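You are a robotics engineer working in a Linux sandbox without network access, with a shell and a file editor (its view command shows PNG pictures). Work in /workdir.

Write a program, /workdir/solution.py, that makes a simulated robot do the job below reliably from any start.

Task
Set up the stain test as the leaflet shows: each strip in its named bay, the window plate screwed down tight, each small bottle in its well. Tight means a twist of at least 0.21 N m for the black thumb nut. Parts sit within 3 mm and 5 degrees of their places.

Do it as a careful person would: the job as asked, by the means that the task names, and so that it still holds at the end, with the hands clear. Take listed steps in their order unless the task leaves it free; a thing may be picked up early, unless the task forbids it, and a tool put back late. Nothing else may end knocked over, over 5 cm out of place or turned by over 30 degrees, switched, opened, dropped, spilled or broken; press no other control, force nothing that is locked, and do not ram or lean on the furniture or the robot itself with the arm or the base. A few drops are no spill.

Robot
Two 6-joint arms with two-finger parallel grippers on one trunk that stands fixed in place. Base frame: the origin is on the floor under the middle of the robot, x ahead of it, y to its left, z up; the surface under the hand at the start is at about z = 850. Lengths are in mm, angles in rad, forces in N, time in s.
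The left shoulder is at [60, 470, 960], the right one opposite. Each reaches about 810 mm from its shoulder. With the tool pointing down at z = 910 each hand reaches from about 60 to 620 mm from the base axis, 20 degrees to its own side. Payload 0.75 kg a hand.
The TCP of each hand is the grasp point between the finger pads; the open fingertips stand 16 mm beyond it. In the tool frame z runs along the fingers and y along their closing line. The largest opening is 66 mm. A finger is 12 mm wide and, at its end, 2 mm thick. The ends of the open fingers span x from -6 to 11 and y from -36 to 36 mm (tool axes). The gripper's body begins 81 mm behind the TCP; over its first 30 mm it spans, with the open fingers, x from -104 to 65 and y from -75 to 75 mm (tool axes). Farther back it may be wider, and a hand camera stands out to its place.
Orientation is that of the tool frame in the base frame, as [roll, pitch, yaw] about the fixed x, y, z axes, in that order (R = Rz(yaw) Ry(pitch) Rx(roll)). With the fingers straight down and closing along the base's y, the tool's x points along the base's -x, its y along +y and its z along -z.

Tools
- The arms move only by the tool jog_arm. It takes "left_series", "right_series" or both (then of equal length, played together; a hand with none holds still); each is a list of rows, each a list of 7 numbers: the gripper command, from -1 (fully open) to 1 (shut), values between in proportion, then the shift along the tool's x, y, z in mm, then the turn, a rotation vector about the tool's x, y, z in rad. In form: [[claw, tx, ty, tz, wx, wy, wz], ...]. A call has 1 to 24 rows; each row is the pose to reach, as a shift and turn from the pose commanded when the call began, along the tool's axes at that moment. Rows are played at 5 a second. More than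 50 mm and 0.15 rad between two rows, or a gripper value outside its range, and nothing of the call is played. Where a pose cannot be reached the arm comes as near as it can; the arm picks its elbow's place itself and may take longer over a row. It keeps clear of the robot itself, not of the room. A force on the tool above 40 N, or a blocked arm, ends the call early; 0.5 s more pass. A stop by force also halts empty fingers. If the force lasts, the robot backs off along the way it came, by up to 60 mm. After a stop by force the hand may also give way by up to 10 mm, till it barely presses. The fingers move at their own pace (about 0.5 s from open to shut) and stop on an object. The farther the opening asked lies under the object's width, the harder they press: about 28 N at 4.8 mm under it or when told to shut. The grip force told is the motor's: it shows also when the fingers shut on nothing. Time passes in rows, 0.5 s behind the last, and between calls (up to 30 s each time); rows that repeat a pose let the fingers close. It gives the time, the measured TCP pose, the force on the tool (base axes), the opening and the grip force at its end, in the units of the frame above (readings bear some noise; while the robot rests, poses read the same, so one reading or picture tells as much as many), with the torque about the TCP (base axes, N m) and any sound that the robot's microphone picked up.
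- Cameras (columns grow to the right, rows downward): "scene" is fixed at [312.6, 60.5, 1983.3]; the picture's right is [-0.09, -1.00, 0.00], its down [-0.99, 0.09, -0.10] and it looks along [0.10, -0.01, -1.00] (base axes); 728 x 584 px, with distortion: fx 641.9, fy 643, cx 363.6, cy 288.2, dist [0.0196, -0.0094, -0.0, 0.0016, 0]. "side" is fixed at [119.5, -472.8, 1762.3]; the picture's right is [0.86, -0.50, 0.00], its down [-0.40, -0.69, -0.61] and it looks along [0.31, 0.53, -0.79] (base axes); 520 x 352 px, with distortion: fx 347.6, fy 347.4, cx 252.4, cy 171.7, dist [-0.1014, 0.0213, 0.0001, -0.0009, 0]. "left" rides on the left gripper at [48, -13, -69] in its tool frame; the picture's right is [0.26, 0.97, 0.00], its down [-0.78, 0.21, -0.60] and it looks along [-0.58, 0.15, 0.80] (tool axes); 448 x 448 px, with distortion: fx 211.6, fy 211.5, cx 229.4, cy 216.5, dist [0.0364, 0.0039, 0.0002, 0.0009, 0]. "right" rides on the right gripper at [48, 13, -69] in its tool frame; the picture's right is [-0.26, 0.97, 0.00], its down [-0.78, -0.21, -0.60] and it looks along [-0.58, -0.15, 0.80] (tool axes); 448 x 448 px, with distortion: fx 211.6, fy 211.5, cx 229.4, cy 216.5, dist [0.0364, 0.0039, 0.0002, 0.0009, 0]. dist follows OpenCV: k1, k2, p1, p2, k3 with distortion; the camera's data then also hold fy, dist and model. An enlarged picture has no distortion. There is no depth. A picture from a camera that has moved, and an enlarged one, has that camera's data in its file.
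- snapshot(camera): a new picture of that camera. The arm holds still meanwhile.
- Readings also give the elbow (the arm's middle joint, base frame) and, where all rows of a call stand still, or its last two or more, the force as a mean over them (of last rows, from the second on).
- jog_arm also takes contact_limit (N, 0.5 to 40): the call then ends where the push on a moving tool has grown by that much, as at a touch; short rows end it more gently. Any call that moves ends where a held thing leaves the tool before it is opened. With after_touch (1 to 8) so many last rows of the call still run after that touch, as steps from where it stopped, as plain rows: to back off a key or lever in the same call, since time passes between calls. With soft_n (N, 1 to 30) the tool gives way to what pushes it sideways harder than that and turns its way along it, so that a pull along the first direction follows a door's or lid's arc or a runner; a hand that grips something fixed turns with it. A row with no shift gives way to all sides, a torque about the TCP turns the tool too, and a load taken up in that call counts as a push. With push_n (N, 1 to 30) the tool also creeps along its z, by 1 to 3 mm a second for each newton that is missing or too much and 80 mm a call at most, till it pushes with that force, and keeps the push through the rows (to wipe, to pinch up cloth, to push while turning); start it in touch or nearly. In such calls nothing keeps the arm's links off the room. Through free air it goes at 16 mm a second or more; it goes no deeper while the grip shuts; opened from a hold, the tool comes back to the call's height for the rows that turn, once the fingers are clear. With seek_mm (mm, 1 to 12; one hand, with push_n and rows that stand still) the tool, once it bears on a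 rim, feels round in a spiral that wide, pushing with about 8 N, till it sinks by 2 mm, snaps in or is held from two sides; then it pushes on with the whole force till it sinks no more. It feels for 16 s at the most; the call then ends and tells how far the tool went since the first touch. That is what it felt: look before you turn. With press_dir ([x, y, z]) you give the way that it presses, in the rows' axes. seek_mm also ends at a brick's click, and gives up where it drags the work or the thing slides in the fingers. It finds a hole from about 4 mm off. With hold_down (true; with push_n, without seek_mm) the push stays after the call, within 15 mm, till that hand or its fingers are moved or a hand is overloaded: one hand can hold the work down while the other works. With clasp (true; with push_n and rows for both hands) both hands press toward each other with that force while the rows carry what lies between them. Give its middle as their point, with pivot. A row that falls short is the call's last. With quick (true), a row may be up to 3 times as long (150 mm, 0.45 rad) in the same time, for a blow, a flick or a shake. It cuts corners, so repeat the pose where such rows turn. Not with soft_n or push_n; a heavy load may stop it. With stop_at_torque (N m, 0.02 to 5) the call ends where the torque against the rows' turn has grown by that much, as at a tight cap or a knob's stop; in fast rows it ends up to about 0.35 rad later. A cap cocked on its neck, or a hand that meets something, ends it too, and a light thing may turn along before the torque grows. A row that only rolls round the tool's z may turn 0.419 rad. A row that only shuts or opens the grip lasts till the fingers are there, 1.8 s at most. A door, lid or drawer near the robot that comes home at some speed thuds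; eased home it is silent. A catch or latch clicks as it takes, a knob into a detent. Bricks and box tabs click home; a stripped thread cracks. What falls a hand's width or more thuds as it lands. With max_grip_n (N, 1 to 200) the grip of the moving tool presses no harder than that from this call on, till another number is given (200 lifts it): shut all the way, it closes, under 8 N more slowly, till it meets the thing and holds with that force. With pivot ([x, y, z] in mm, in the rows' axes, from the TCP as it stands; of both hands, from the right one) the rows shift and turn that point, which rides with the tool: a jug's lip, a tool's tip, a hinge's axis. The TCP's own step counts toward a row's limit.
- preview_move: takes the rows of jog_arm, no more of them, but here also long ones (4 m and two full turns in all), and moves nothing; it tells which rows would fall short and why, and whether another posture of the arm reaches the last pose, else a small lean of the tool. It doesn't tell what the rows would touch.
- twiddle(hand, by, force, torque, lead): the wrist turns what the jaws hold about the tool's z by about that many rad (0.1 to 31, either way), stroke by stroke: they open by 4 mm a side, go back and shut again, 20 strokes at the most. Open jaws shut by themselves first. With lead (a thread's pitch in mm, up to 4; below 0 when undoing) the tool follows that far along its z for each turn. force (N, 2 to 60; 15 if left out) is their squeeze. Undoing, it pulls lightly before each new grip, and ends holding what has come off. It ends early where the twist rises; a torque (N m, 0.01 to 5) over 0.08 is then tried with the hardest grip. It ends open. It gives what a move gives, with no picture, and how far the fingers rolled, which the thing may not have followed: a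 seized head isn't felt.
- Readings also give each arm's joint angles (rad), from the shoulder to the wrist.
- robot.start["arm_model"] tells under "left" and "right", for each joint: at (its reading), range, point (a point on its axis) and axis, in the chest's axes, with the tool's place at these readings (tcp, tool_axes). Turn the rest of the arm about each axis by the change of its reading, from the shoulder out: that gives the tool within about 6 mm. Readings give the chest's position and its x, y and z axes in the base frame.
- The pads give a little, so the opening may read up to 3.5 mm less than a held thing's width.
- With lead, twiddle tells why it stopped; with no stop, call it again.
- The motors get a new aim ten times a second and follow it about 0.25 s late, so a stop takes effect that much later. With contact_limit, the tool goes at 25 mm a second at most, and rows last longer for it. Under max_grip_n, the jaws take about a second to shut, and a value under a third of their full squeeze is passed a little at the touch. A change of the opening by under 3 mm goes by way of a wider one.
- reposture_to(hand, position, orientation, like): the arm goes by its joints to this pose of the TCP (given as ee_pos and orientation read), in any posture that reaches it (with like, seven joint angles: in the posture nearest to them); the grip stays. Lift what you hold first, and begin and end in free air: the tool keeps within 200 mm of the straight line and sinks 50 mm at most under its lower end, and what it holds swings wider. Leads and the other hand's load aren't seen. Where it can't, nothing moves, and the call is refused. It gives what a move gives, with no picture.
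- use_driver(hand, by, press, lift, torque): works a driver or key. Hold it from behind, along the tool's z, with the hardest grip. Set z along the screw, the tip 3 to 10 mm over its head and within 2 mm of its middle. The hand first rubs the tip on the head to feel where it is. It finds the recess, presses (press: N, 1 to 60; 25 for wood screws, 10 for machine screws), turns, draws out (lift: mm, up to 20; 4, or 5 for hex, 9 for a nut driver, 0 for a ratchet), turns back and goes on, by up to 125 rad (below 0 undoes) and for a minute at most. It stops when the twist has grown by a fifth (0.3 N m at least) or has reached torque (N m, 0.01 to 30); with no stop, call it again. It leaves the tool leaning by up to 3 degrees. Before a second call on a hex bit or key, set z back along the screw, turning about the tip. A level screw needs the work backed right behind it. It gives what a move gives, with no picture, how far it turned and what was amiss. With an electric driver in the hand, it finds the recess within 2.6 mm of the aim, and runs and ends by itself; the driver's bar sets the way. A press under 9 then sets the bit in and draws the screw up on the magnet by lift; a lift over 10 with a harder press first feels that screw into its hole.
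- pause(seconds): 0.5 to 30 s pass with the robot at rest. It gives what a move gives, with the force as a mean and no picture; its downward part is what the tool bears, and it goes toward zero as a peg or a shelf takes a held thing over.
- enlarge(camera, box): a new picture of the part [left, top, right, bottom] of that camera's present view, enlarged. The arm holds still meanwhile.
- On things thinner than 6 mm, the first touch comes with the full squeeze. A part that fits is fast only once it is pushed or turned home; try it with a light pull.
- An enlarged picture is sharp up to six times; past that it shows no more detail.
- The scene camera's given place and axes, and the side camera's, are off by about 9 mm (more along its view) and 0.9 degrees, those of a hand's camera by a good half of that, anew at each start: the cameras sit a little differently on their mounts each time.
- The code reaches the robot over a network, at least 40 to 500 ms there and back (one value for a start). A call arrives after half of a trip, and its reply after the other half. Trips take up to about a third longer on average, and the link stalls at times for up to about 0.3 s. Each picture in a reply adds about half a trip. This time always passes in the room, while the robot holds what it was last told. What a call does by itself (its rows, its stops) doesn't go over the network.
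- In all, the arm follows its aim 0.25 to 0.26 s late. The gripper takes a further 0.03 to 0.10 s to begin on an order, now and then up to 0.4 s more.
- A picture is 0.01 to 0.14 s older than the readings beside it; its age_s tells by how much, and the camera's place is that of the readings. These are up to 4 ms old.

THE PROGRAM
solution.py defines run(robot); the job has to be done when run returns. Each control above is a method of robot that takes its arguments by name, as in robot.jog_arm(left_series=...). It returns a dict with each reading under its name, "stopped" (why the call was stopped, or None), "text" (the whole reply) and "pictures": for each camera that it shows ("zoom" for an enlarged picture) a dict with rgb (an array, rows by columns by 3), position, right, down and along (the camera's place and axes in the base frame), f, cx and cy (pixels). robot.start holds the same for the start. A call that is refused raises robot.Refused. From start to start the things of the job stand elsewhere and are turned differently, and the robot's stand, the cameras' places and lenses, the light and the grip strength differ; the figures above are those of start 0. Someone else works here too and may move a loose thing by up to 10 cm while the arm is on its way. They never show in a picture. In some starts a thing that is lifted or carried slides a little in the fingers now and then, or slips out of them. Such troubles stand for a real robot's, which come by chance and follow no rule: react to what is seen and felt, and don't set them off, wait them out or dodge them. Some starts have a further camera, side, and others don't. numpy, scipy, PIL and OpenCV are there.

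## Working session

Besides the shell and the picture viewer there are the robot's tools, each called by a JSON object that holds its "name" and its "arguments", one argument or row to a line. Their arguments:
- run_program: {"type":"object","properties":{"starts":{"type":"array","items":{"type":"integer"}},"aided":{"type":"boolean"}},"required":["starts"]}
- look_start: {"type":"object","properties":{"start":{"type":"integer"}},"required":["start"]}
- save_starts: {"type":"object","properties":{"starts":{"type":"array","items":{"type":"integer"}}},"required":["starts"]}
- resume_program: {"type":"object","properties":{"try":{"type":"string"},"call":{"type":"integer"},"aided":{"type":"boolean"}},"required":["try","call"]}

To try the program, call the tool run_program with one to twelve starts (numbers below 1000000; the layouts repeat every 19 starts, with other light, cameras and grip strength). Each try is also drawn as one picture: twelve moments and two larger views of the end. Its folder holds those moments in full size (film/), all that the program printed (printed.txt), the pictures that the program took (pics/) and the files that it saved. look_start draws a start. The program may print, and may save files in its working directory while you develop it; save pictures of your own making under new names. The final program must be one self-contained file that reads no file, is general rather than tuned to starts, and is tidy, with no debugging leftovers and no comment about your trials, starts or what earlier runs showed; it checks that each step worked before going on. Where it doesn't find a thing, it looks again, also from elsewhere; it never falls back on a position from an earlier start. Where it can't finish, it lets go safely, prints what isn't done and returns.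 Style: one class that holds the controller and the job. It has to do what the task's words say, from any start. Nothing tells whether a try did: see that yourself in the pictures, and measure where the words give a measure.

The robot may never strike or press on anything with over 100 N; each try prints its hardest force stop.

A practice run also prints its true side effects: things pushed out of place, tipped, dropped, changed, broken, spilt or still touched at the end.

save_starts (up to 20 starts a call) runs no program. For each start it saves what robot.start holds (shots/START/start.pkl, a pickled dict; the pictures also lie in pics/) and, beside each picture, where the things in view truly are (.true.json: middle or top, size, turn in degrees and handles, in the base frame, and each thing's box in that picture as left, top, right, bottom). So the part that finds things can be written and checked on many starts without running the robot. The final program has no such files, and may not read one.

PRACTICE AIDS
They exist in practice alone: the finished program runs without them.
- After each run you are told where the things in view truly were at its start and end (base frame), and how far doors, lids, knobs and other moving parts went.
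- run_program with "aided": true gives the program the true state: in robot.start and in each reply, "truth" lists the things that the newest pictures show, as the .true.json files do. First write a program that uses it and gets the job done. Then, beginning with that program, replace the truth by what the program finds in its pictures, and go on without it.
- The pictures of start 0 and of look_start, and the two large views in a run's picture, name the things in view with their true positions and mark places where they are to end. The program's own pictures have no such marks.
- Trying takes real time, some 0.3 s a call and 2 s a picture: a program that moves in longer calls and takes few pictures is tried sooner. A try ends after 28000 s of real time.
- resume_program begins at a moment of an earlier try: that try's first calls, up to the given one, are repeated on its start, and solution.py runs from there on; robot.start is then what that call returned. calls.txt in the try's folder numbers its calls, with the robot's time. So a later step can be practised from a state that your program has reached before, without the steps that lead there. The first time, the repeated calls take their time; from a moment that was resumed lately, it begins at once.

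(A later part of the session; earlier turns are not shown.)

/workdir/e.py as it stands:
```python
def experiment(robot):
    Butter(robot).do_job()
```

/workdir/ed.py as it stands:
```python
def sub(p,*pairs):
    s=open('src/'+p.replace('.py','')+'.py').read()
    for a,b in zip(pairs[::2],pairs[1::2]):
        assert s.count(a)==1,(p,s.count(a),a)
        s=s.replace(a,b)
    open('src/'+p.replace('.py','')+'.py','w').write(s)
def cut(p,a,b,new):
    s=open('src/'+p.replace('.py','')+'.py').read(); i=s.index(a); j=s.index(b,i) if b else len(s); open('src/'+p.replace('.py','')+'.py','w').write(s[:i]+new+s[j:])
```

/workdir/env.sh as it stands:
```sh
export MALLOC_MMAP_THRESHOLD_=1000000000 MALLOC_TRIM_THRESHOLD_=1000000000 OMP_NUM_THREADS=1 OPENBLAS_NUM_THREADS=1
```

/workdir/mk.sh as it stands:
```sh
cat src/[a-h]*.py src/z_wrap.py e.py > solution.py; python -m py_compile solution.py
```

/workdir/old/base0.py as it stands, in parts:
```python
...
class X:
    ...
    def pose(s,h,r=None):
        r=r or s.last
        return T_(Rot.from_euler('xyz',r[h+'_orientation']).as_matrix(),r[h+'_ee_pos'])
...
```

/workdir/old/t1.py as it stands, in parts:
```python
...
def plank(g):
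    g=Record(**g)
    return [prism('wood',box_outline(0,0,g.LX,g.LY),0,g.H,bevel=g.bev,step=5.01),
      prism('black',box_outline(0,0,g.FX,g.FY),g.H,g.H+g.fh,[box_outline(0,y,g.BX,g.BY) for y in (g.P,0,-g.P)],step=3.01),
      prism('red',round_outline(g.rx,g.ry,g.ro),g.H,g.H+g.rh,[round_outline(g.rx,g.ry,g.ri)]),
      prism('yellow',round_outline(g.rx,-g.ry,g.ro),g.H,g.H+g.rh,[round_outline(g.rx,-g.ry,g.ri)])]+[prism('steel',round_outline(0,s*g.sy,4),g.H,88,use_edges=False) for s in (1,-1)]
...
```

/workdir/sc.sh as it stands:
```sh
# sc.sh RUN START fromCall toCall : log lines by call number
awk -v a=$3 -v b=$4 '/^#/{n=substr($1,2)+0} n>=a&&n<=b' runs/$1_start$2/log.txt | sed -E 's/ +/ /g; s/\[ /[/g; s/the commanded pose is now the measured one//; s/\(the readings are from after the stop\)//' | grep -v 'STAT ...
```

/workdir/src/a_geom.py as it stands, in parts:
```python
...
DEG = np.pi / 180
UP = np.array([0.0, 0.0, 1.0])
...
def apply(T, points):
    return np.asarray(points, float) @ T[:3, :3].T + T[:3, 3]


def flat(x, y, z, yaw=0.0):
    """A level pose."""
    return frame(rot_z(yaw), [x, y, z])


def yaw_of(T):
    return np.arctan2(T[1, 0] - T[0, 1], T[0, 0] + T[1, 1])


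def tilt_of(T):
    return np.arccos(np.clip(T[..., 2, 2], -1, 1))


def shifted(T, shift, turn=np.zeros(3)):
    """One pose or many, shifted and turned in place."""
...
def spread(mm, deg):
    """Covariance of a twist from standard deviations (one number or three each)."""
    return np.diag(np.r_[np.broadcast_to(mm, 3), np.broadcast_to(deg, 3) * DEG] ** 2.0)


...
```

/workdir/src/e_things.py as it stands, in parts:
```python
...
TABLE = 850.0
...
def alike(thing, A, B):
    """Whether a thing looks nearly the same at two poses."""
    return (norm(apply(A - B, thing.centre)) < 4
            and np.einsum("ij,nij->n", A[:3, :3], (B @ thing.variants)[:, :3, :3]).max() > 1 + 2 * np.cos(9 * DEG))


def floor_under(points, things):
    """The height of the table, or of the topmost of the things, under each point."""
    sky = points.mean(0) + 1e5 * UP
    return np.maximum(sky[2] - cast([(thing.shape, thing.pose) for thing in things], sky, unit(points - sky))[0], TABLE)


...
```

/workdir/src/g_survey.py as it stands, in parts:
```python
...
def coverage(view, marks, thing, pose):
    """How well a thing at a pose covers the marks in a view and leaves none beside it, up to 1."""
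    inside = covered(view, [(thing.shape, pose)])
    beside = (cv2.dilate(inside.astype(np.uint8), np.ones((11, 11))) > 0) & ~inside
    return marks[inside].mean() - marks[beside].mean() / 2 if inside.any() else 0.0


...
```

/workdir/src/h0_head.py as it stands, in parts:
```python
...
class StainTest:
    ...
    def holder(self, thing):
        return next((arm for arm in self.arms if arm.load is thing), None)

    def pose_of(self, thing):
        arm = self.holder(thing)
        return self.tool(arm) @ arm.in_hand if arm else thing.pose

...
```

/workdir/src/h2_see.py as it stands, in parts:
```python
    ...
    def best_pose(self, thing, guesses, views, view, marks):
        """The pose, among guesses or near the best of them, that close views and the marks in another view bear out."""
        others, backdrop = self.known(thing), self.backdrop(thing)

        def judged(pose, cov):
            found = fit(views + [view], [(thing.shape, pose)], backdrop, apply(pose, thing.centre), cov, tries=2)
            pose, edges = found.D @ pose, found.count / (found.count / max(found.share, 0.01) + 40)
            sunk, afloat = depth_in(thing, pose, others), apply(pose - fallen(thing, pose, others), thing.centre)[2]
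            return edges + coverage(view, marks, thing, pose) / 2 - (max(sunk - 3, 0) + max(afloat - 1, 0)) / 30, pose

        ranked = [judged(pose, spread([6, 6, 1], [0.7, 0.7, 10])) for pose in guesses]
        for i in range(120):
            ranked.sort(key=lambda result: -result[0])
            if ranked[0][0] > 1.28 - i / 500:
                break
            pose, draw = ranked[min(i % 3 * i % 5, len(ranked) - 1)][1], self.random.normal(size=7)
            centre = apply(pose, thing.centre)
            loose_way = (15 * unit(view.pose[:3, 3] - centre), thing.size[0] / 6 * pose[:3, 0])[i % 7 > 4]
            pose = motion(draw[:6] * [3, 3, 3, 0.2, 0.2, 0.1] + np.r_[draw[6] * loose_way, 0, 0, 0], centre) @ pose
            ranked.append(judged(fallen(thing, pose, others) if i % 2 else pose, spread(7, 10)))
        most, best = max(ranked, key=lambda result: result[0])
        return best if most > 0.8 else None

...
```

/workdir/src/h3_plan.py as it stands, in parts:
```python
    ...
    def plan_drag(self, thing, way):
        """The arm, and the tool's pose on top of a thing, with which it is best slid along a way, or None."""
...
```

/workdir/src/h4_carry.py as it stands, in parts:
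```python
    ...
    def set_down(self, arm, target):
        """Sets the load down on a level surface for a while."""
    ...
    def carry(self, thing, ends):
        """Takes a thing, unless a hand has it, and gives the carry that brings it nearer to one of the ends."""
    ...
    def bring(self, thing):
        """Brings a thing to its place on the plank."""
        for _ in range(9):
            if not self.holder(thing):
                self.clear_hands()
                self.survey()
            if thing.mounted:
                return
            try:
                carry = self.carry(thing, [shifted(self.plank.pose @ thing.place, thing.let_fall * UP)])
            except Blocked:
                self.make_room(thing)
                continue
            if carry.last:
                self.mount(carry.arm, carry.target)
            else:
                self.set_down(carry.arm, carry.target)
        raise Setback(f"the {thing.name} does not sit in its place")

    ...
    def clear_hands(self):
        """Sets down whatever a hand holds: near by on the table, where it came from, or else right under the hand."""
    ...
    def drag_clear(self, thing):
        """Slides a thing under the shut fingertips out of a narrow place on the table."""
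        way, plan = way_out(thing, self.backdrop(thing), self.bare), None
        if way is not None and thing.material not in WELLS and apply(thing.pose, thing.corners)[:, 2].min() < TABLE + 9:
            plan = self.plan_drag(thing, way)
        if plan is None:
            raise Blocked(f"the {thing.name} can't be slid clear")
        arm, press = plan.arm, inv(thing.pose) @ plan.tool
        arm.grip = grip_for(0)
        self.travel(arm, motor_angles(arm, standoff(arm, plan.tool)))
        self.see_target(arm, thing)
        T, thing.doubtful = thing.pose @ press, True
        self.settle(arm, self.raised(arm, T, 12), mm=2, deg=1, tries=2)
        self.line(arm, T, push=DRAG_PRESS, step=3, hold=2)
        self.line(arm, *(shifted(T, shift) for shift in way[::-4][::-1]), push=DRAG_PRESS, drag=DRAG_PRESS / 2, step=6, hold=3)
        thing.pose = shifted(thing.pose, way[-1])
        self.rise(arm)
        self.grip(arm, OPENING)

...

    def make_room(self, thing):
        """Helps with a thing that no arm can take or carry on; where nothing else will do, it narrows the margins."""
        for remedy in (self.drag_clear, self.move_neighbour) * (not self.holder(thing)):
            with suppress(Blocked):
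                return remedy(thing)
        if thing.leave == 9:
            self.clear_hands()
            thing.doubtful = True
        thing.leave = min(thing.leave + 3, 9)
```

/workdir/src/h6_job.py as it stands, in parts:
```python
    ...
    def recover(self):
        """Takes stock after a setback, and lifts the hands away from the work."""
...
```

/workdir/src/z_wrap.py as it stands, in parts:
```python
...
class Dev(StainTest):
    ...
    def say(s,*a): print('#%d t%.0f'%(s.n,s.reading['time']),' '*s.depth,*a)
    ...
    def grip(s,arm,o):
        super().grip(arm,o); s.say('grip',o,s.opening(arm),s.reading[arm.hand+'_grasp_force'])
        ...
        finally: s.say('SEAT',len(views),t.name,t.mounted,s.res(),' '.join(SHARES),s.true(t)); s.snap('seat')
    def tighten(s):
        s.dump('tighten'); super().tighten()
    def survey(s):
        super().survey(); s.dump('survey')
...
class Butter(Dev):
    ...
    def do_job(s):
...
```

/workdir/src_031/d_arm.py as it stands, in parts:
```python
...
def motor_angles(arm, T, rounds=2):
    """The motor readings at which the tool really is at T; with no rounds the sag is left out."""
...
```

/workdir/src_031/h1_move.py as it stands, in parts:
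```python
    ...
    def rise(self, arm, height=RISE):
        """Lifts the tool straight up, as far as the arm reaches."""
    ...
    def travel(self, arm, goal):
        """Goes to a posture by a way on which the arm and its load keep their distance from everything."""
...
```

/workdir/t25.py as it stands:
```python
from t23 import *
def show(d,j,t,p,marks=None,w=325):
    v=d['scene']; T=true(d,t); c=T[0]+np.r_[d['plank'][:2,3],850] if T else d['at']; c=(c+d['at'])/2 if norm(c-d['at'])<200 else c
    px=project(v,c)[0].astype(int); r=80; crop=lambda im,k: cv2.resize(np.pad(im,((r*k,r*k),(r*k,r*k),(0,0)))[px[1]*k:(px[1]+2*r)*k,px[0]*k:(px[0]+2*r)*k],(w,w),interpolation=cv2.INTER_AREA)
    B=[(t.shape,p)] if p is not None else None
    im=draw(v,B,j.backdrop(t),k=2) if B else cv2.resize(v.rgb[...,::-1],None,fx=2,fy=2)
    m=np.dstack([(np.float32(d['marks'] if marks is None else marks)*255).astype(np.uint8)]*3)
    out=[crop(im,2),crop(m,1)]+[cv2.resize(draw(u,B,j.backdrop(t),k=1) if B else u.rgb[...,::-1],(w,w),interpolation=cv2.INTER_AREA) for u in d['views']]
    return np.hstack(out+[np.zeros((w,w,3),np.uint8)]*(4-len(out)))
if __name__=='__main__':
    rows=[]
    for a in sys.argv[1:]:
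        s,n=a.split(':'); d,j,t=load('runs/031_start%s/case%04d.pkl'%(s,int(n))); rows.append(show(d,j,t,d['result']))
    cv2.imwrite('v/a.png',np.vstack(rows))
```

View /workdir/v/a.png

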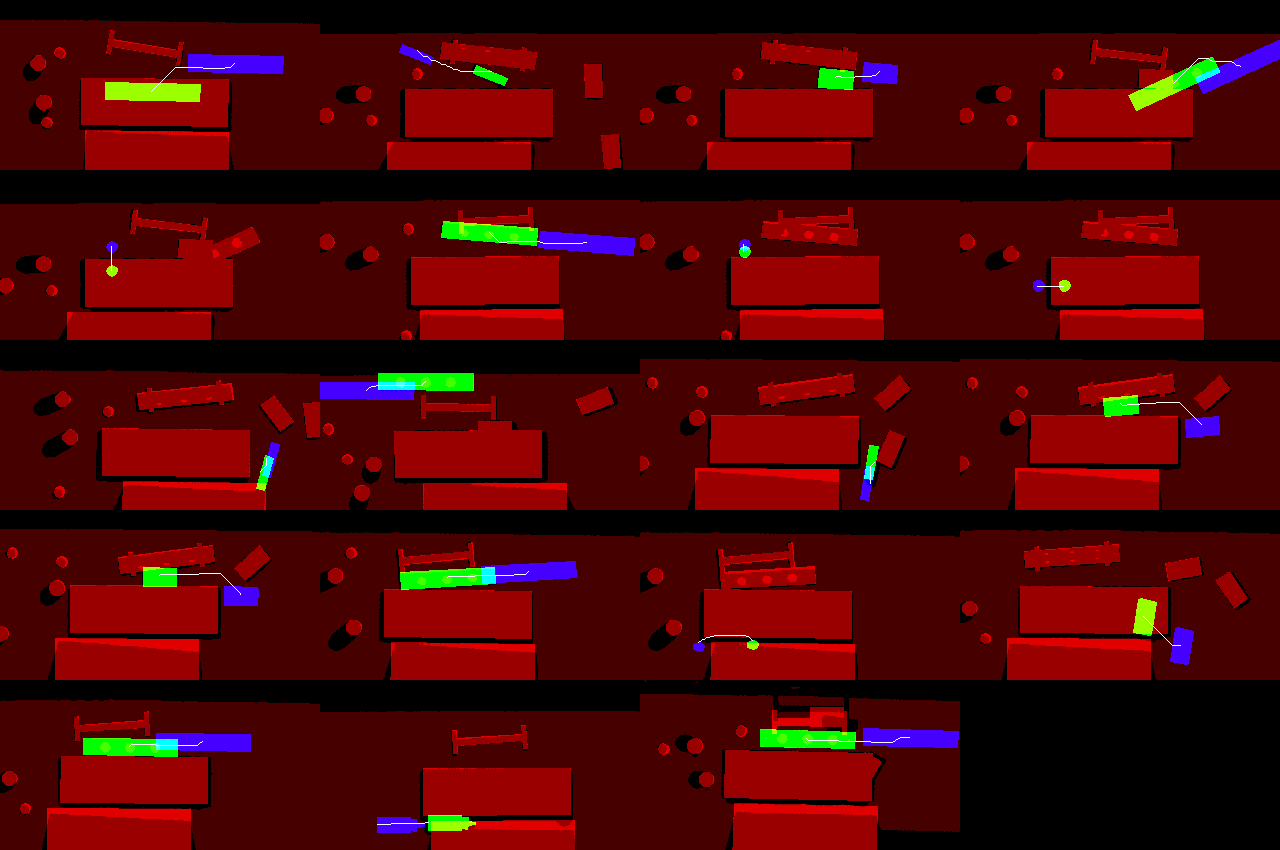

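```bash
cd /workdir; . ./env.sh; python - <<'EOF'
from ed import *
sub('e_things','def floor_under(','''def levelled(thing, pose):
    """A measured pose, laid exactly on the table if it nearly lies flat there, and never sunk into it."""
    for rest, variant in product(thing.rests, thing.variants):
        lying = flat(*apply(pose, thing.centre)[:2], TABLE, yaw_of(pose @ variant @ inv(rest))) @ rest
        if alike(thing, lying, pose):
            return lying
    return shifted(pose, max(0, TABLE - apply(pose, thing.corners)[:, 2].min()) * UP)


def floor_under(''')
sub('h2_see','''        def judged(pose, cov):
''','''        def judged(pose, cov, bonus=0.0):
''','''            return edges + coverage(view, marks, thing, pose) / 2 - (max(sunk - 3, 0) + max(afloat - 1, 0)) / 30, pose
''','''            unlikely = (max(sunk - 3, 0) + max(afloat - 1, 0)) / 30
            return edges + coverage(view, marks, thing, pose) / 2 - unlikely + bonus, pose
''','spread([6, 6, 1], [0.7, 0.7, 10])) for pose in guesses]','spread([6, 6, 1], [0.7, 0.7, 10]), 0.05) for pose in guesses]',
'if ranked[0][0] > 1.28 - i / 500:','if ranked[0][0] > 1.3 - i / 500:',
'return best if most > 0.8 else None','return levelled(thing, best) if most > 0.8 else None')
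cut('h4_carry','    def make_room(',None,'''    def make_room(self, thing):
        """Helps with a thing that no arm can take or carry on: by narrower margins, or by moving it or a neighbour."""
        for remedy in (self.drag_clear, self.move_neighbour) * (thing.leave > 0 and not self.holder(thing)):
            with suppress(Blocked):
                return remedy(thing)
        if thing.leave == 9:
            self.clear_hands()
            thing.doubtful = True
        thing.leave = min(thing.leave + 3, 9)
''')
sub('h4_carry','''        thing.pose = shifted(thing.pose, way[-1])
''','''        thing.pose, thing.leave = shifted(thing.pose, way[-1]), 0.0
''','for _ in range(9):\n            if not self.holder(thing):','for _ in range(12):\n            if not self.holder(thing):')
sub('z_wrap','''    def tighten(s):''','''    def plan_drag(s,t,way):
        p=super().plan_drag(t,way); s.say('DRAG',t.name,len(way),way[-1],p and '%s lean %.0f'%(p.arm.hand,180-tilt_of(p.tool)/DEG),'goal',t.pose[:3,3]+way[-1]-np.r_[s.plank.pose[:2,3],850]); return p
    def move_neighbour(s,t): s.say('NEIGHBOUR',t.name); super().move_neighbour(t)
    def tighten(s):''')
open('src/z_wrap.py','a').write('''class Gap(Dev):
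    """Practice only: drops things into awkward places, to try the recovery."""
    cap=900
    def drop(s,t,end):
        for _ in range(4):
            s.survey()
            try:
                c=s.carry(t,[s.plank.pose@end])
                if not c.last: s.set_down(c.arm,c.target); continue
                arm=c.arm; T=c.target@inv(arm.in_hand); s.travel(arm,motor_angles(arm,T))
            except Setback as e:
                print('no drop',e); s.recover(); s.clear_hands(); return
            s.say('DROP',t.name,s.pose_of(t)[:3,3]-np.r_[s.plank.pose[:2,3],850]); arm.load=None; s.grip(arm,66); s.rise(arm,60); t.doubtful=True; return
    def steps_left(s):
        L=super().steps_left(); return [x for x in L if 'calib' in x[0] or 'strip' in x[0] or 'plate is not in' in x[0]]
    def bring(s,t):
        rng=np.random.default_rng(int(abs(s.robot.start['left_ee_pos'][0]*10)+abs(s.robot.start['right_ee_pos'][1]*1000)))
        if (t is s.strips[0] or t is s.plate) and not hasattr(t,'dropped'):
            t.dropped=True; u=rng.uniform(-1,1,6)[3*(t is s.plate):]
            s.drop(t,flat(-104+5*u[0],(60 if t is s.plate else 90)*u[1],55,np.pi/2+u[2]*(3 if t is s.plate else 8)*DEG))
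        super().bring(t)
''')
open('e.py','w').write('def experiment(robot):\n    Gap(robot).do_job()\n')
EOF
sh mk.sh; python lint.py | head -2
```

```text
unused local half in prism_edges
unused local step in wedge
```

{"name": "run_program", "arguments": {
  "starts": [200,201,202,203,204,205,206,207],
  "aided": true
}}

```text
start 200: the program ran to its end; ended at 355 s after 196 calls; force stops 8, the hardest at 48 N; side effects: none; picture: runs/032_start200/film.png
truly, at the start (base frame, mm): plastic test strip middle [581.0, 346.0, 862.0], turned -162.0 degrees; pine test strip middle [419.0, 389.0, 862.0], turned 95.0 degrees; composite test strip middle [422.0, 293.0, 862.0], turned -91.0 degrees; window plate middle [367.0, 40.0, 868.0], turned -101.0 degrees; small ketchup bottle middle [610.0, -376.0, 920.0], turned 40.0 degrees; small mustard bottle middle [470.0, -477.0, 920.0], turned 78.0 degrees; black thumb nut middle [361.0, -365.0, 859.0], turned -60.0 degrees; black thumb nut middle [360.0, -260.0, 859.0], turned 52.0 degrees; plate rest middle [367.0, 40.0, 857.0], turned -101.0 degrees; stain test plank middle [510.0, -60.0, 894.0], turned -90.0 degrees; stain test leaflet middle [709.0, -70.0, 983.0], turned -89.0 degrees
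truly, at the end (base frame, mm): plastic test strip middle [405.0, 29.0, 875.0], turned -10.0 degrees; pine test strip middle [419.0, 389.0, 862.0], turned 95.0 degrees; composite test strip middle [422.0, 293.0, 862.0], turned -91.0 degrees; window plate middle [366.0, 40.0, 868.0], turned -101.0 degrees; small ketchup bottle middle [610.0, -376.0, 920.0], turned 40.0 degrees; small mustard bottle middle [470.0, -477.0, 920.0], turned 78.0 degrees; black thumb nut middle [361.0, -365.0, 859.0], turned -60.0 degrees; black thumb nut middle [360.0, -260.0, 859.0], turned 52.0 degrees

start 201: the program ran to its end; ended at 2828 s after 900 calls; force stops 0; side effects: none; picture: runs/032_start201/film.png
truly, at the start (base frame, mm): plastic test strip middle [558.0, 286.0, 862.0], turned -155.0 degrees; pine test strip middle [418.0, 406.0, 862.0], turned -139.0 degrees; composite test strip middle [300.0, 174.0, 862.0], turned -2.0 degrees; window plate middle [306.0, -136.0, 868.0], turned -95.0 degrees; small ketchup bottle middle [508.0, -369.0, 920.0], turned 86.0 degrees; small mustard bottle middle [367.0, -363.0, 920.0], turned -30.0 degrees; black thumb nut middle [286.0, -371.0, 859.0], turned -72.0 degrees; black thumb nut middle [510.0, -275.0, 859.0], turned 132.0 degrees; plate rest middle [306.0, -136.0, 857.0], turned -95.0 degrees; stain test plank middle [460.0, -10.0, 894.0], turned -90.0 degrees; stain test leaflet middle [669.0, -93.0, 983.0], turned -92.0 degrees
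truly, at the end (base frame, mm): plastic test strip middle [460.0, 65.0, 903.0], turned -90.0 degrees; pine test strip middle [460.0, -10.0, 903.0], turned 90.0 degrees; composite test strip middle [461.0, -84.0, 903.0], turned -90.0 degrees; window plate middle [330.0, 141.0, 862.0], turned -89.0 degrees; small ketchup bottle middle [508.0, -369.0, 920.0], turned 86.0 degrees; small mustard bottle middle [367.0, -363.0, 920.0], turned -30.0 degrees; black thumb nut middle [286.0, -371.0, 859.0], turned -72.0 degrees; black thumb nut middle [510.0, -275.0, 859.0], turned 132.0 degrees; plate rest middle [306.0, 24.0, 857.0], turned -82.0 degrees; stain test plank middle [460.0, -10.0, 894.0], turned -90.0 degrees; stain test leaflet middle [669.0, -93.0, 983.0], turned -92.0 degrees
  File "solution.py", line 2034, in call
    if s.n>s.cap: raise SystemError('call cap')
                  ^^^^^^^^^^^^^^^^^^^^^^^^^^^^^
SystemError: call cap

start 202: the program ran to its end; ended at 538 s after 293 calls; force stops 0; side effects: none; picture: runs/032_start202/film.png
truly, at the start (base frame, mm): plastic test strip middle [317.0, 462.0, 862.0], turned -77.0 degrees; pine test strip middle [558.0, 422.0, 862.0], turned -105.0 degrees; composite test strip middle [319.0, 331.0, 862.0], turned -78.0 degrees; window plate middle [310.0, -19.0, 868.0], turned -92.0 degrees; small ketchup bottle middle [322.0, -210.0, 920.0], turned 148.0 degrees; small mustard bottle middle [378.0, -329.0, 920.0], turned 96.0 degrees; black thumb nut middle [424.0, -258.0, 859.0], turned -75.0 degrees; black thumb nut middle [291.0, -297.0, 859.0], turned -50.0 degrees; plate rest middle [310.0, -19.0, 857.0], turned -92.0 degrees; stain test plank middle [460.0, 40.0,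 894.0], turned -90.0 degrees; stain test leaflet middle [653.0, 13.0, 983.0], turned -92.0 degrees
truly, at the end (base frame, mm): plastic test strip middle [460.0, 116.0, 903.0], turned -90.0 degrees; pine test strip middle [461.0, 40.0, 903.0], turned -90.0 degrees; composite test strip middle [459.0, -34.0, 903.0], turned 90.0 degrees; window plate middle [460.0, 41.0, 920.0], turned -90.0 degrees; small ketchup bottle middle [322.0, -210.0, 920.0], turned 148.0 degrees; small mustard bottle middle [378.0, -329.0, 920.0], turned 96.0 degrees; black thumb nut middle [424.0, -258.0, 859.0], turned -75.0 degrees; black thumb nut middle [291.0, -297.0, 859.0], turned -50.0 degrees; plate rest middle [307.0, -15.0, 857.0], turned -86.0 degrees

start 203: the program ran to its end; ended at 952 s after 404 calls; force stops 0; side effects: none; picture: runs/032_start203/film.png
truly, at the start (base frame, mm): plastic test strip middle [581.0, 383.0, 862.0], turned -44.0 degrees; pine test strip middle [344.0, 423.0, 862.0], turned -72.0 degrees; composite test strip middle [322.0, 294.0, 862.0], turned -13.0 degrees; window plate middle [317.0, -71.0, 868.0], turned -100.0 degrees; small ketchup bottle middle [336.0, -407.0, 920.0], turned 157.0 degrees; small mustard bottle middle [315.0, -328.0, 920.0], turned 6.0 degrees; black thumb nut middle [465.0, -286.0, 859.0], turned 103.0 degrees; black thumb nut middle [509.0, -218.0, 859.0], turned -14.0 degrees; plate rest middle [317.0, -71.0, 857.0], turned -100.0 degrees; stain test plank middle [460.0, 40.0, 894.0], turned -90.0 degrees; stain test leaflet middle [656.0, 15.0, 983.0], turned -87.0 degrees
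truly, at the end (base frame, mm): plastic test strip middle [460.0, 115.0, 903.0], turned -90.0 degrees; pine test strip middle [460.0, 41.0, 903.0], turned -90.0 degrees; composite test strip middle [459.0, -34.0, 903.0], turned 90.0 degrees; window plate middle [350.0, 218.0, 866.0], turned -89.0 degrees; small ketchup bottle middle [336.0, -407.0, 920.0], turned 157.0 degrees; small mustard bottle middle [315.0, -328.0, 920.0], turned 6.0 degrees; black thumb nut middle [465.0, -286.0, 859.0], turned 103.0 degrees; black thumb nut middle [509.0, -218.0, 859.0], turned -14.0 degrees; plate rest middle [311.0, 142.0, 857.0], turned -99.0 degrees

start 204: the program ran to its end; ended at 470 s after 201 calls; force stops 0; side effects: none; picture: runs/032_start204/film.png
truly, at the start (base frame, mm): plastic test strip middle [497.0, 297.0, 862.0], turned -124.0 degrees; pine test strip middle [360.0, 369.0, 862.0], turned -114.0 degrees; composite test strip middle [321.0, 234.0, 862.0], turned -21.0 degrees; window plate middle [333.0, 2.0, 868.0], turned -90.0 degrees; small ketchup bottle middle [566.0, -322.0, 920.0], turned 45.0 degrees; small mustard bottle middle [423.0, -313.0, 920.0], turned 131.0 degrees; black thumb nut middle [318.0, -316.0, 859.0], turned -103.0 degrees; black thumb nut middle [303.0, -385.0, 859.0], turned 68.0 degrees; plate rest middle [333.0, 2.0, 857.0], turned -90.0 degrees; stain test plank middle [460.0, -10.0, 894.0], turned -90.0 degrees; stain test leaflet middle [653.0, 17.0, 983.0], turned -92.0 degrees
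truly, at the end (base frame, mm): plastic test strip middle [370.0, -42.0, 862.0], turned -179.0 degrees; pine test strip middle [360.0, 369.0, 862.0], turned -114.0 degrees; composite test strip middle [321.0, 234.0, 862.0], turned -21.0 degrees; window plate middle [306.0, 3.0, 868.0], turned -99.0 degrees; small ketchup bottle middle [566.0, -322.0, 920.0], turned 45.0 degrees; small mustard bottle middle [423.0, -313.0, 920.0], turned 131.0 degrees; black thumb nut middle [318.0, -316.0, 859.0], turned -103.0 degrees; black thumb nut middle [303.0, -385.0, 859.0], turned 68.0 degrees; plate rest middle [306.0, 3.0, 857.0], turned -99.0 degrees

start 205: the program ran to its end; ended at 2775 s after 900 calls; force stops 0; side effects: none; picture: runs/032_start205/film.png
truly, at the start (base frame, mm): plastic test strip middle [600.0, 331.0, 862.0], turned -26.0 degrees; pine test strip middle [334.0, 506.0, 862.0], turned 15.0 degrees; composite test strip middle [436.0, 424.0, 862.0], turned -17.0 degrees; window plate middle [313.0, 195.0, 868.0], turned -84.0 degrees; small ketchup bottle middle [538.0, -317.0, 920.0], turned 78.0 degrees; small mustard bottle middle [310.0, -148.0, 920.0], turned 139.0 degrees; black thumb nut middle [350.0, -228.0, 859.0], turned -93.0 degrees; black thumb nut middle [441.0, -249.0, 859.0], turned -126.0 degrees; plate rest middle [313.0, 195.0, 857.0], turned -84.0 degrees; stain test plank middle [460.0, 90.0, 894.0], turned -90.0 degrees; stain test leaflet middle [657.0, -21.0, 983.0], turned -90.0 degrees
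truly, at the end (base frame, mm): plastic test strip middle [461.0, 164.0, 903.0], turned -90.0 degrees; pine test strip middle [460.0, 90.0, 903.0], turned -90.0 degrees; composite test strip middle [461.0, 15.0, 903.0], turned -90.0 degrees; window plate middle [342.0, 101.0, 862.0], turned -89.0 degrees; small ketchup bottle middle [538.0, -317.0, 920.0], turned 78.0 degrees; small mustard bottle middle [310.0, -148.0, 920.0], turned 139.0 degrees; black thumb nut middle [350.0, -228.0, 859.0], turned -93.0 degrees; black thumb nut middle [441.0, -249.0, 859.0], turned -126.0 degrees; stain test plank middle [460.0, 89.0, 894.0], turned -90.0 degrees; plate rest middle [306.0, 196.0, 857.0], turned -83.0 degrees; stain test leaflet middle [657.0, -21.0, 983.0], turned -90.0 degrees
  File "solution.py", line 2034, in call
    if s.n>s.cap: raise SystemError('call cap')
                  ^^^^^^^^^^^^^^^^^^^^^^^^^^^^^
SystemError: call cap

start 206: the program ran to its end; ended at 1463 s after 610 calls; force stops 1, the hardest at 40 N; side effects: none; picture: runs/032_start206/film.png
truly, at the start (base frame, mm): plastic test strip middle [645.0, 322.0, 862.0], turned -17.0 degrees; pine test strip middle [498.0, 296.0, 862.0], turned 27.0 degrees; composite test strip middle [526.0, 402.0, 862.0], turned -96.0 degrees; window plate middle [350.0, -40.0, 868.0], turned -99.0 degrees; small ketchup bottle middle [397.0, -361.0, 920.0], turned 166.0 degrees; small mustard bottle middle [516.0, -343.0, 920.0], turned -98.0 degrees; black thumb nut middle [577.0, -333.0, 859.0], turned 10.0 degrees; black thumb nut middle [366.0, -296.0, 859.0], turned 24.0 degrees; plate rest middle [350.0, -40.0, 857.0], turned -99.0 degrees; stain test plank middle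 [510.0, -10.0, 894.0], turned -90.0 degrees
truly, at the end (base frame, mm): plastic test strip middle [511.0, 65.0, 903.0], turned -90.0 degrees; pine test strip middle [510.0, -9.0, 903.0], turned 90.0 degrees; composite test strip middle [511.0, -84.0, 903.0], turned 90.0 degrees; window plate middle [510.0, -9.0, 920.0], turned -90.0 degrees; small ketchup bottle middle [397.0, -361.0, 920.0], turned 166.0 degrees; small mustard bottle middle [516.0, -343.0, 920.0], turned -98.0 degrees; black thumb nut middle [577.0, -333.0, 859.0], turned 10.0 degrees; black thumb nut middle [366.0, -296.0, 859.0], turned 24.0 degrees; plate rest middle [335.0, -42.0, 857.0], turned -92.0 degrees

start 207: the program ran to its end; ended at 608 s after 329 calls; force stops 0; side effects: none; picture: runs/032_start207/film.png
truly, at the start (base frame, mm): plastic test strip middle [681.0, 258.0, 862.0], turned -107.0 degrees; pine test strip middle [626.0, 386.0, 862.0], turned 95.0 degrees; composite test strip middle [415.0, 332.0, 862.0], turned 92.0 degrees; window plate middle [340.0, 20.0, 868.0], turned -96.0 degrees; small ketchup bottle middle [519.0, -471.0, 920.0], turned -172.0 degrees; small mustard bottle middle [453.0, -357.0, 920.0], turned 32.0 degrees; black thumb nut middle [394.0, -194.0, 859.0], turned 54.0 degrees; black thumb nut middle [533.0, -332.0, 859.0], turned -69.0 degrees; plate rest middle [340.0, 20.0, 857.0], turned -96.0 degrees; stain test plank middle [510.0, -10.0, 894.0], turned -90.0 degrees; stain test leaflet middle [697.0, -56.0, 983.0], turned -91.0 degrees
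truly, at the end (base frame, mm): plastic test strip middle [511.0, 66.0, 903.0], turned -90.0 degrees; pine test strip middle [510.0, -9.0, 903.0], turned 90.0 degrees; composite test strip middle [512.0, -84.0, 903.0], turned -90.0 degrees; window plate middle [511.0, -10.0, 920.0], turned 90.0 degrees; small ketchup bottle middle [519.0, -471.0, 920.0], turned -172.0 degrees; small mustard bottle middle [453.0, -357.0, 920.0], turned 32.0 degrees; black thumb nut middle [394.0, -194.0, 859.0], turned 54.0 degrees; black thumb nut middle [533.0, -332.0, 859.0], turned -69.0 degrees; plate rest middle [338.0, 27.0, 857.0], turned -92.0 degrees
```

```bash
cd /workdir; for s in 200 201 202 203 204 205 206 207; do echo == $s; grep -E 'Trying|Giving|DROP|no drop|DRAG|NEIGH|TRACKED|leant' runs/032_start$s/log.txt | cut -c1-135 | awk '{k=$3$4$5$6$7; c[k]++; if(c[k]<=2) print}' | head -14; done
```

```text
== 200
#53 t99  DROP plastic strip [-104.9   90.3   54.6]
#67 t126  TRACKED plastic strip False TRUE [-105, 89, 25] y-10 t41
#68 t126  NEIGHBOUR plastic strip
#69 t126  NEIGHBOUR plastic strip
Trying again: the right arm was stopped: stopped in row 3 (right hand): the force on the tool passed its limit at 40 N (the readings ar
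Trying again: the right arm was stopped: stopped in row 2 (right hand): the force on the tool passed its limit at 47 N (the readings ar
== 201
#49 t96  DROP plastic strip [-106.2   48.    55.2]
#63 t127  TRACKED plastic strip False TRUE [-97, 55, 23] y-180 t33
#64 t127  DRAG plastic strip 80 [  9. 237.   0.] left lean 0 goal [-90.8 293.5  14.1]
#86 t205  TRACKED plastic strip False TRUE [-86, 289, 12] y179 t0
#229 t429  DROP window plate [-109.5  -18.    51.8]
#247 t464  TRACKED window plate False TRUE [-111, -20, 12] y-92 t20
#248 t464  DRAG window plate 57 [ -6. 168.   0.] left lean 5 goal [-120.2  147.5    9.7]
#271 t525  TRACKED window plate False TRUE [-129, 141, 12] y-90 t20
#272 t525  DRAG window plate 3 [0. 6. 0.] left lean 0 goal [-131.5  146.8    9.4]
#293 t582  NEIGHBOUR window plate
#294 t582  NEIGHBOUR window plate
Trying again: the window plate does not sit in its place.
Trying again: the window plate does not sit in its place.
#901 t2828  TRACKED window plate False None
== 202
#48 t92  DROP plastic strip [-102.9   13.5   49.2]
#62 t122  TRACKED plastic strip False TRUE [-101, 10, 23] y179 t31
#63 t122  DRAG plastic strip 49 [-18. 144.   0.] left lean 0 goal [-125.5  154.5   13.8]
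#84 t192  TRACKED plastic strip False TRUE [-126, 155, 12] y-180 t0
#211 t387  DROP window plate [-101.    56.    55.9]
#225 t414  TRACKED window plate False TRUE [-98, 55, 4] y-90 t0
#226 t414  DRAG window plate 56 [-15. 165.   0.] left lean 0 goal [-115.2  219.9   -0. ]
#248 t466  TRACKED window plate False TRUE [-112, 220, 4] y-90 t0
== 203
#50 t105  DROP plastic strip [-104.6    8.1   56.6]
#64 t138  TRACKED plastic strip False TRUE [-106, 8, 34] y-174 t0
#227 t438  DROP window plate [-105.5  -48.8   52.6]
#241 t470  TRACKED window plate False TRUE [-104, -50, 15] y-92 t5
#242 t470  DRAG window plate 74 [ -9. 219.   0.] left lean 5 goal [-114.6  168.7   12. ]
#265 t536  TRACKED window plate False TRUE [-110, 178, 16] y-89 t5
#266 t536  DRAG window plate 4 [-9.  9.  0.] left lean 0 goal [-117.1  187.4    0. ]
Trying again: the window plate is not where it was.
#285 t592  DRAG window plate 4 [-9.  0.  0.] left lean 0 goal [-117.6  178.4    0. ]
Trying again: the window plate is not where it was.
== 204
#46 t78  DROP plastic strip [-100.3  -29.    52.4]
#60 t106  TRACKED plastic strip False TRUE [-97, -26, 34] y180 t17
Trying again: the fingers did not close on the plastic strip.
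#88 t172  TRACKED plastic strip False TRUE [-97, -32, 12] y-179 t0
Trying again: the plastic strip is not where it was.
Trying again: the plastic strip is not where it was.
== 205
no drop the plastic strip is not where it was
#55 t106  TRACKED plastic strip False TRUE [213, 195, 12] y-20 t0
#223 t354  DROP window plate [-105.9    9.5   52. ]
#237 t382  TRACKED window plate False TRUE [-118, 12, 12] y-89 t20
#238 t382  NEIGHBOUR window plate
#239 t382  NEIGHBOUR window plate
#249 t417  TRACKED window plate False TRUE [-118, 12, 12] y-89 t20
Trying again: the window plate does not sit in its place.
Trying again: the window plate does not sit in its place.
#901 t2774  TRACKED window plate False None
== 206
#54 t107  DROP plastic strip [-103.6   -3.8   58.2]
#125 t347  TRACKED plastic strip False None
Trying again: the plastic strip is not to be seen.
#192 t579  TRACKED plastic strip False None
Trying again: the plastic strip is not to be seen.
#269 t835  TRACKED plastic strip False TRUE [-103, 4, 23] y173 t29
#270 t835  NEIGHBOUR plastic strip
#271 t835  NEIGHBOUR plastic strip
Trying again: the left arm was stopped: stopped in row 2 (left hand): the force on the tool passed its limit at 40 N (the readings are 
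Trying again: the left arm can't reach that far.
#528 t1288  DROP window plate [-107.1   -2.8   53.7]
#542 t1320  TRACKED window plate False TRUE [-106, -2, 4] y-94 t0
#543 t1320  DRAG window plate 82 [ -3. 243.   0.] left lean 10 goal [-110.8  241.2   -0. ]
#567 t1385  TRACKED window plate False TRUE [-110, 241, 4] y-90 t0
== 207
#52 t96  DROP plastic strip [-104.1   42.4   60.3]
#66 t127  TRACKED plastic strip False TRUE [-102, 42, 12] y-174 t0
#67 t127  DRAG plastic strip 82 [-78. 204.   0.] left lean 10 goal [-180.4  245.3   -0. ]
#90 t201  TRACKED plastic strip False TRUE [-184, 249, 12] y-178 t0
#238 t430  DROP window plate [-106.4  -12.6   55.2]
#252 t460  TRACKED window plate False TRUE [-108, -13, 4] y-88 t0
#253 t460  DRAG window plate 109 [-15. 324.   0.] left lean 10 goal [-123.4  309.4   -0. ]
#278 t526  TRACKED window plate False TRUE [-118, 307, 4] y-88 t0
```

```bash
cd /workdir; sh sc.sh 032 200 60 92 | cut -c1-190 | grep -v STATE; echo; sh sc.sh 032 204 58 112 | cut -c1-170 | grep -v 'STATE\|swing\|settle'; cat src/b_shape.py | sed -n 1,100p | grep -n "def \|hole"
```

```text
#61 t116 swing left 1 miss [-1 7 -4 3 -3 -1]
#62 t116 see plank [-0.9 -0.8 -0.1 -0.1 0.1 -0.1] sh0.98 n462 
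#64 t120 swing left 1 miss [1 1 14 -1 -9 9]
#65 t120 see plank [0.4 0.4 0.2 0. -0. -0. ] sh0.95 n519 
#67 t126 swing left 1 miss [5 28 6 3 0 10]
#67 t126 INSPECT plastic strip 16 2 at [382.8 44.8 875. ] -> (array([-104.5, 88.5, 26.2]), 80, 41) 15.6s
#67 t126 MISFIT plastic 113.8 -6.4 TRUE [-105, 89, 25] y-10 t41
#67 t126 TRACKED plastic strip False TRUE [-105, 89, 25] y-10 t41
#67 t126 PLAN plastic strip None 1.7s
#68 t126 PLAN plastic strip None 1.6s
#68 t126 NEIGHBOUR plastic strip
#69 t126 PLAN plastic strip None 1.4s
#69 t126 NEIGHBOUR plastic strip
#70 t126 PLAN plastic strip right n2 c61.8 lean 25 off -28 to [356.7 -22.4 872. ] 1.8s
#72 t157 swing right 1 miss [0 -11 -8 2 -1 1]
#73 t157 see plastic [-1.7 -0.3 -3.3 -0.3 0.4 0. ] sh0.97 n99 
#76 t161 settle 3 [0.1 -1.1 3.8 0.5 -0.4 -0.4] bias [-1 -38 15 5 -6 -4]
#79 t164 settle 3 [0.5 1.1 -17.1 -1.2 1.3 0.9] bias [5 26 3 -12 -14 -19]
#80 t164 see plastic [-0.1 0.6 -0.2 -0.1 0.1 -0.1] sh0.84 n86 
#81 t166 | stopped in row 3 (right hand): the force on the tool passed its limit at 40 N ; 
Trying again: the right arm was stopped: stopped in row 3 (right hand): the force on the tool passed its limit at 40 N ; .
#88 t178 swing right 2 miss [-9 -9 -11 5 19 2]
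#89 t178 PLAN plastic strip right n2 c61.5 lean 25 off -28 to [356.6 -22.3 872. ] 1.6s
#91 t186 swing right 1 miss [2 -32 -4 5 -3 2]
#92 t186 see plastic [-0.4 0.8 -0. 0. 0. -0.1] sh0.92 n93 

#58 t101 see plank [0.1 0.5 -0.5 -0.1 0. 0.1] sh0.94 n441 
#60 t106 INSPECT plastic strip 16 2 at [347.9 -62.5 870.7] -> (array([-98.4, -25.3, 31.4]), -90, 11) 8.7s
#60 t106 MISFIT plastic 142.5 -15.8 TRUE [-97, -26, 34] y180 t17
#60 t106 TRACKED plastic strip False TRUE [-97, -26, 34] y180 t17
#60 t106 PLAN plastic strip None 2.6s
#61 t106 search plastic (array([356. , -62.4, 869.1]), -90, 11) sh0.32
#61 t106 PLAN plastic strip left n1 c23.2 lean -10 off 14 to [452.7 38.1 890. ] 1.4s
#65 t130 see plastic [-4.2 -0.4 0.8 -0.2 0.4 -0.2] sh0.90 n92 
#70 t136 see plastic [-0.6 0.4 0.7 0.1 0.9 -0.1] sh0.79 n102 
#71 t137 grip 0 0.0 25.5
Trying again: the fingers did not close on the plastic strip.
#74 t141 grip 12.0 12.2 0.1
#80 t154 search plank (array([459.4, -37.9, 850. ]), 0, 0) sh0.90
#80 t154 search window (array([298. , -23.7, 864. ]), 81, 0) sh1.00
#80 t154 TRACK plastic strip
#83 t163 see plank [-0.8 0.3 -0.7 0.1 0. -0.1] sh0.90 n249 
#86 t167 see plank [-0.3 0.3 0.1 0. -0. 0. ] sh0.95 n498 
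#88 t172 INSPECT plastic strip 8 2 at [265.8 -105.2 875. ] -> (array([-175.8, -76. , 12.5]), 81, 0) 12.4s
#88 t172 MISFIT plastic 231.4 -40.0 TRUE [-97, -32, 12] y-179 t0
#88 t172 TRACKED plastic strip False TRUE [-97, -32, 12] y-179 t0
#88 t172 PLAN plastic strip left n1 c3.8 lean 15 off -14 to [458.6 37.3 890. ] 0.7s
#91 t191 see plastic [0. 0. 0. 0. 0. 0.] sh0.00 n0 FAIL
Trying again: the plastic strip is not where it was.
#98 t202 TRACK plastic strip
#101 t210 see plank [0.1 -0.3 -0.3 -0. -0. 0. ] sh0.90 n246 
#104 t215 see plank [0. 0.7 0.3 0. -0. 0.1] sh0.94 n492 
#106 t220 INSPECT plastic strip 9 2 at [265.8 -105.2 875. ] -> (array([-176. , -76.2, 12.5]), -99, 0) 11.5s
#106 t220 MISFIT plastic 231.7 -40.0 TRUE [-97, -32, 12] y-179 t0
#106 t220 TRACKED plastic strip False TRUE [-97, -32, 12] y-179 t0
#106 t220 PLAN plastic strip left n1 c3.8 lean 15 off -14 to [458.6 37.4 890. ] 0.6s
#109 t238 see plastic [0. 0. 0. 0. 0. 0.] sh0.00 n0 FAIL
Trying again: the plastic strip is not where it was.
9:def box_outline(x, y, size_x, size_y):
13:def round_outline(x, y, radius, n=32):
18:def prism_planes(outline, z0, z1):
25:def edge_rows(a, b, outward, cone, radius, step):
32:def prism_edges(outline, z0, z1, bevel, step, hole=False, top_only=False):
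33:    """Edge samples of a prism, or of a hole through one; an outline of many corners stands for a circle."""
34:    count, sign, rows = len(outline), -1 if hole else 1, []
44:    if hole or top_only or z1 - z0 < 7:
57:def prism(material, outline, z0, z1, holes=(), bevel=0.0, step=3.0, top_only=False, use_edges=True):
59:    edges += [prism_edges(h, z0, z1, 0.0, step, True, top_only) for h in holes]
64:                 [prism_planes(coarse(h), z0 - 1, z1 + 1) for h in holes])
67:def solid(material, planes, corners, edges, holes=()):
69:    return Record(material=MATERIALS.index(material), planes=planes, holes=holes, edges=edges, corners=corners,
74:def hull(material, corners, edges=np.zeros((0, 11))):
79:def cone(material, z0, r0, z1, r1, step=2.5):
88:def wedge(material, tip, base, step=2.0):
```

```bash
cd /workdir; . ./env.sh; grep -h 'settle' runs/025_start*/log.txt | sed 's/.*settle [0-9]* \[//; s/\].*//' | awk '{d=sqrt($1*$1+$2*$2+$3*$3); n++; if(d>6)a++; if(d>8)b++; if(d>10)c++; if(d>13)e++} END{print n,a,b,c,e}'; grep -h 'settle' runs/025_start*/log.txt | awk '{s=$0; sub(/.*settle [0-9]* \[/,"",s); split(s,a," "); if(sqrt(a[1]^2+a[2]^2+a[3]^2)>8) print}' | cut -c1-100 | head; grep INSPECT runs/032_start206/log.txt | cut -c1-140 | head -8;  sed -i "s#s,n=a.split(':'); d,j,t=load('runs/031_start%s/case%04d.pkl'%(s,int(n)))#r,s,n=(['031']+a.split(':'))[-3:]; d,j,t=load('runs/%s_start%s/case%04d.pkl'%(r,s,int(n)))#" t25.py; python t25.py 032:206:$(grep INSPECT runs/032_start206/log.txt | head -1 | cut -d' ' -f1 | tr -d '#') 032:200:67 032:205:237
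```

```text
953 12 3 2 
#757 t1141  settle 2 [-0.8 -0.6  8.8  0.8 -0.8  0. ] bias [ -2 -36  -9   3  -4   0]
#230 t398  settle 1 [ 0.   1.2 11.3  0.8 -0.7  0.1] bias [  1 -32  -6   4  -6  -1]
#380 t535  settle 2 [ 1.   1.6 12.5  1.1 -0.4  0.1] bias [  2 -22 -27  -2   7   2]
#68 t140  INSPECT plastic strip 12 2 at [404.  -6. 850.] -> None 16.9s
#79 t179  INSPECT plastic strip 9 2 at [395.6 -17.6 863.2] -> None 15.9s
#87 t212  INSPECT plastic strip 2 2 at [350.1 -83.5 922. ] -> None 13.4s
#98 t250  INSPECT plastic strip 7 2 at [385.5   3.9 875. ] -> None 15.0s
#117 t311  INSPECT plastic strip 7 2 at [388.5 -17.1 875. ] -> None 14.6s
#135 t371  INSPECT plastic strip 12 2 at [404.  -6. 850.] -> None 15.0s
#144 t407  INSPECT plastic strip 9 2 at [395.6 -17.6 863.2] -> None 14.5s
#152 t438  INSPECT plastic strip 2 2 at [350.1 -83.5 922. ] -> None 13.1s
```

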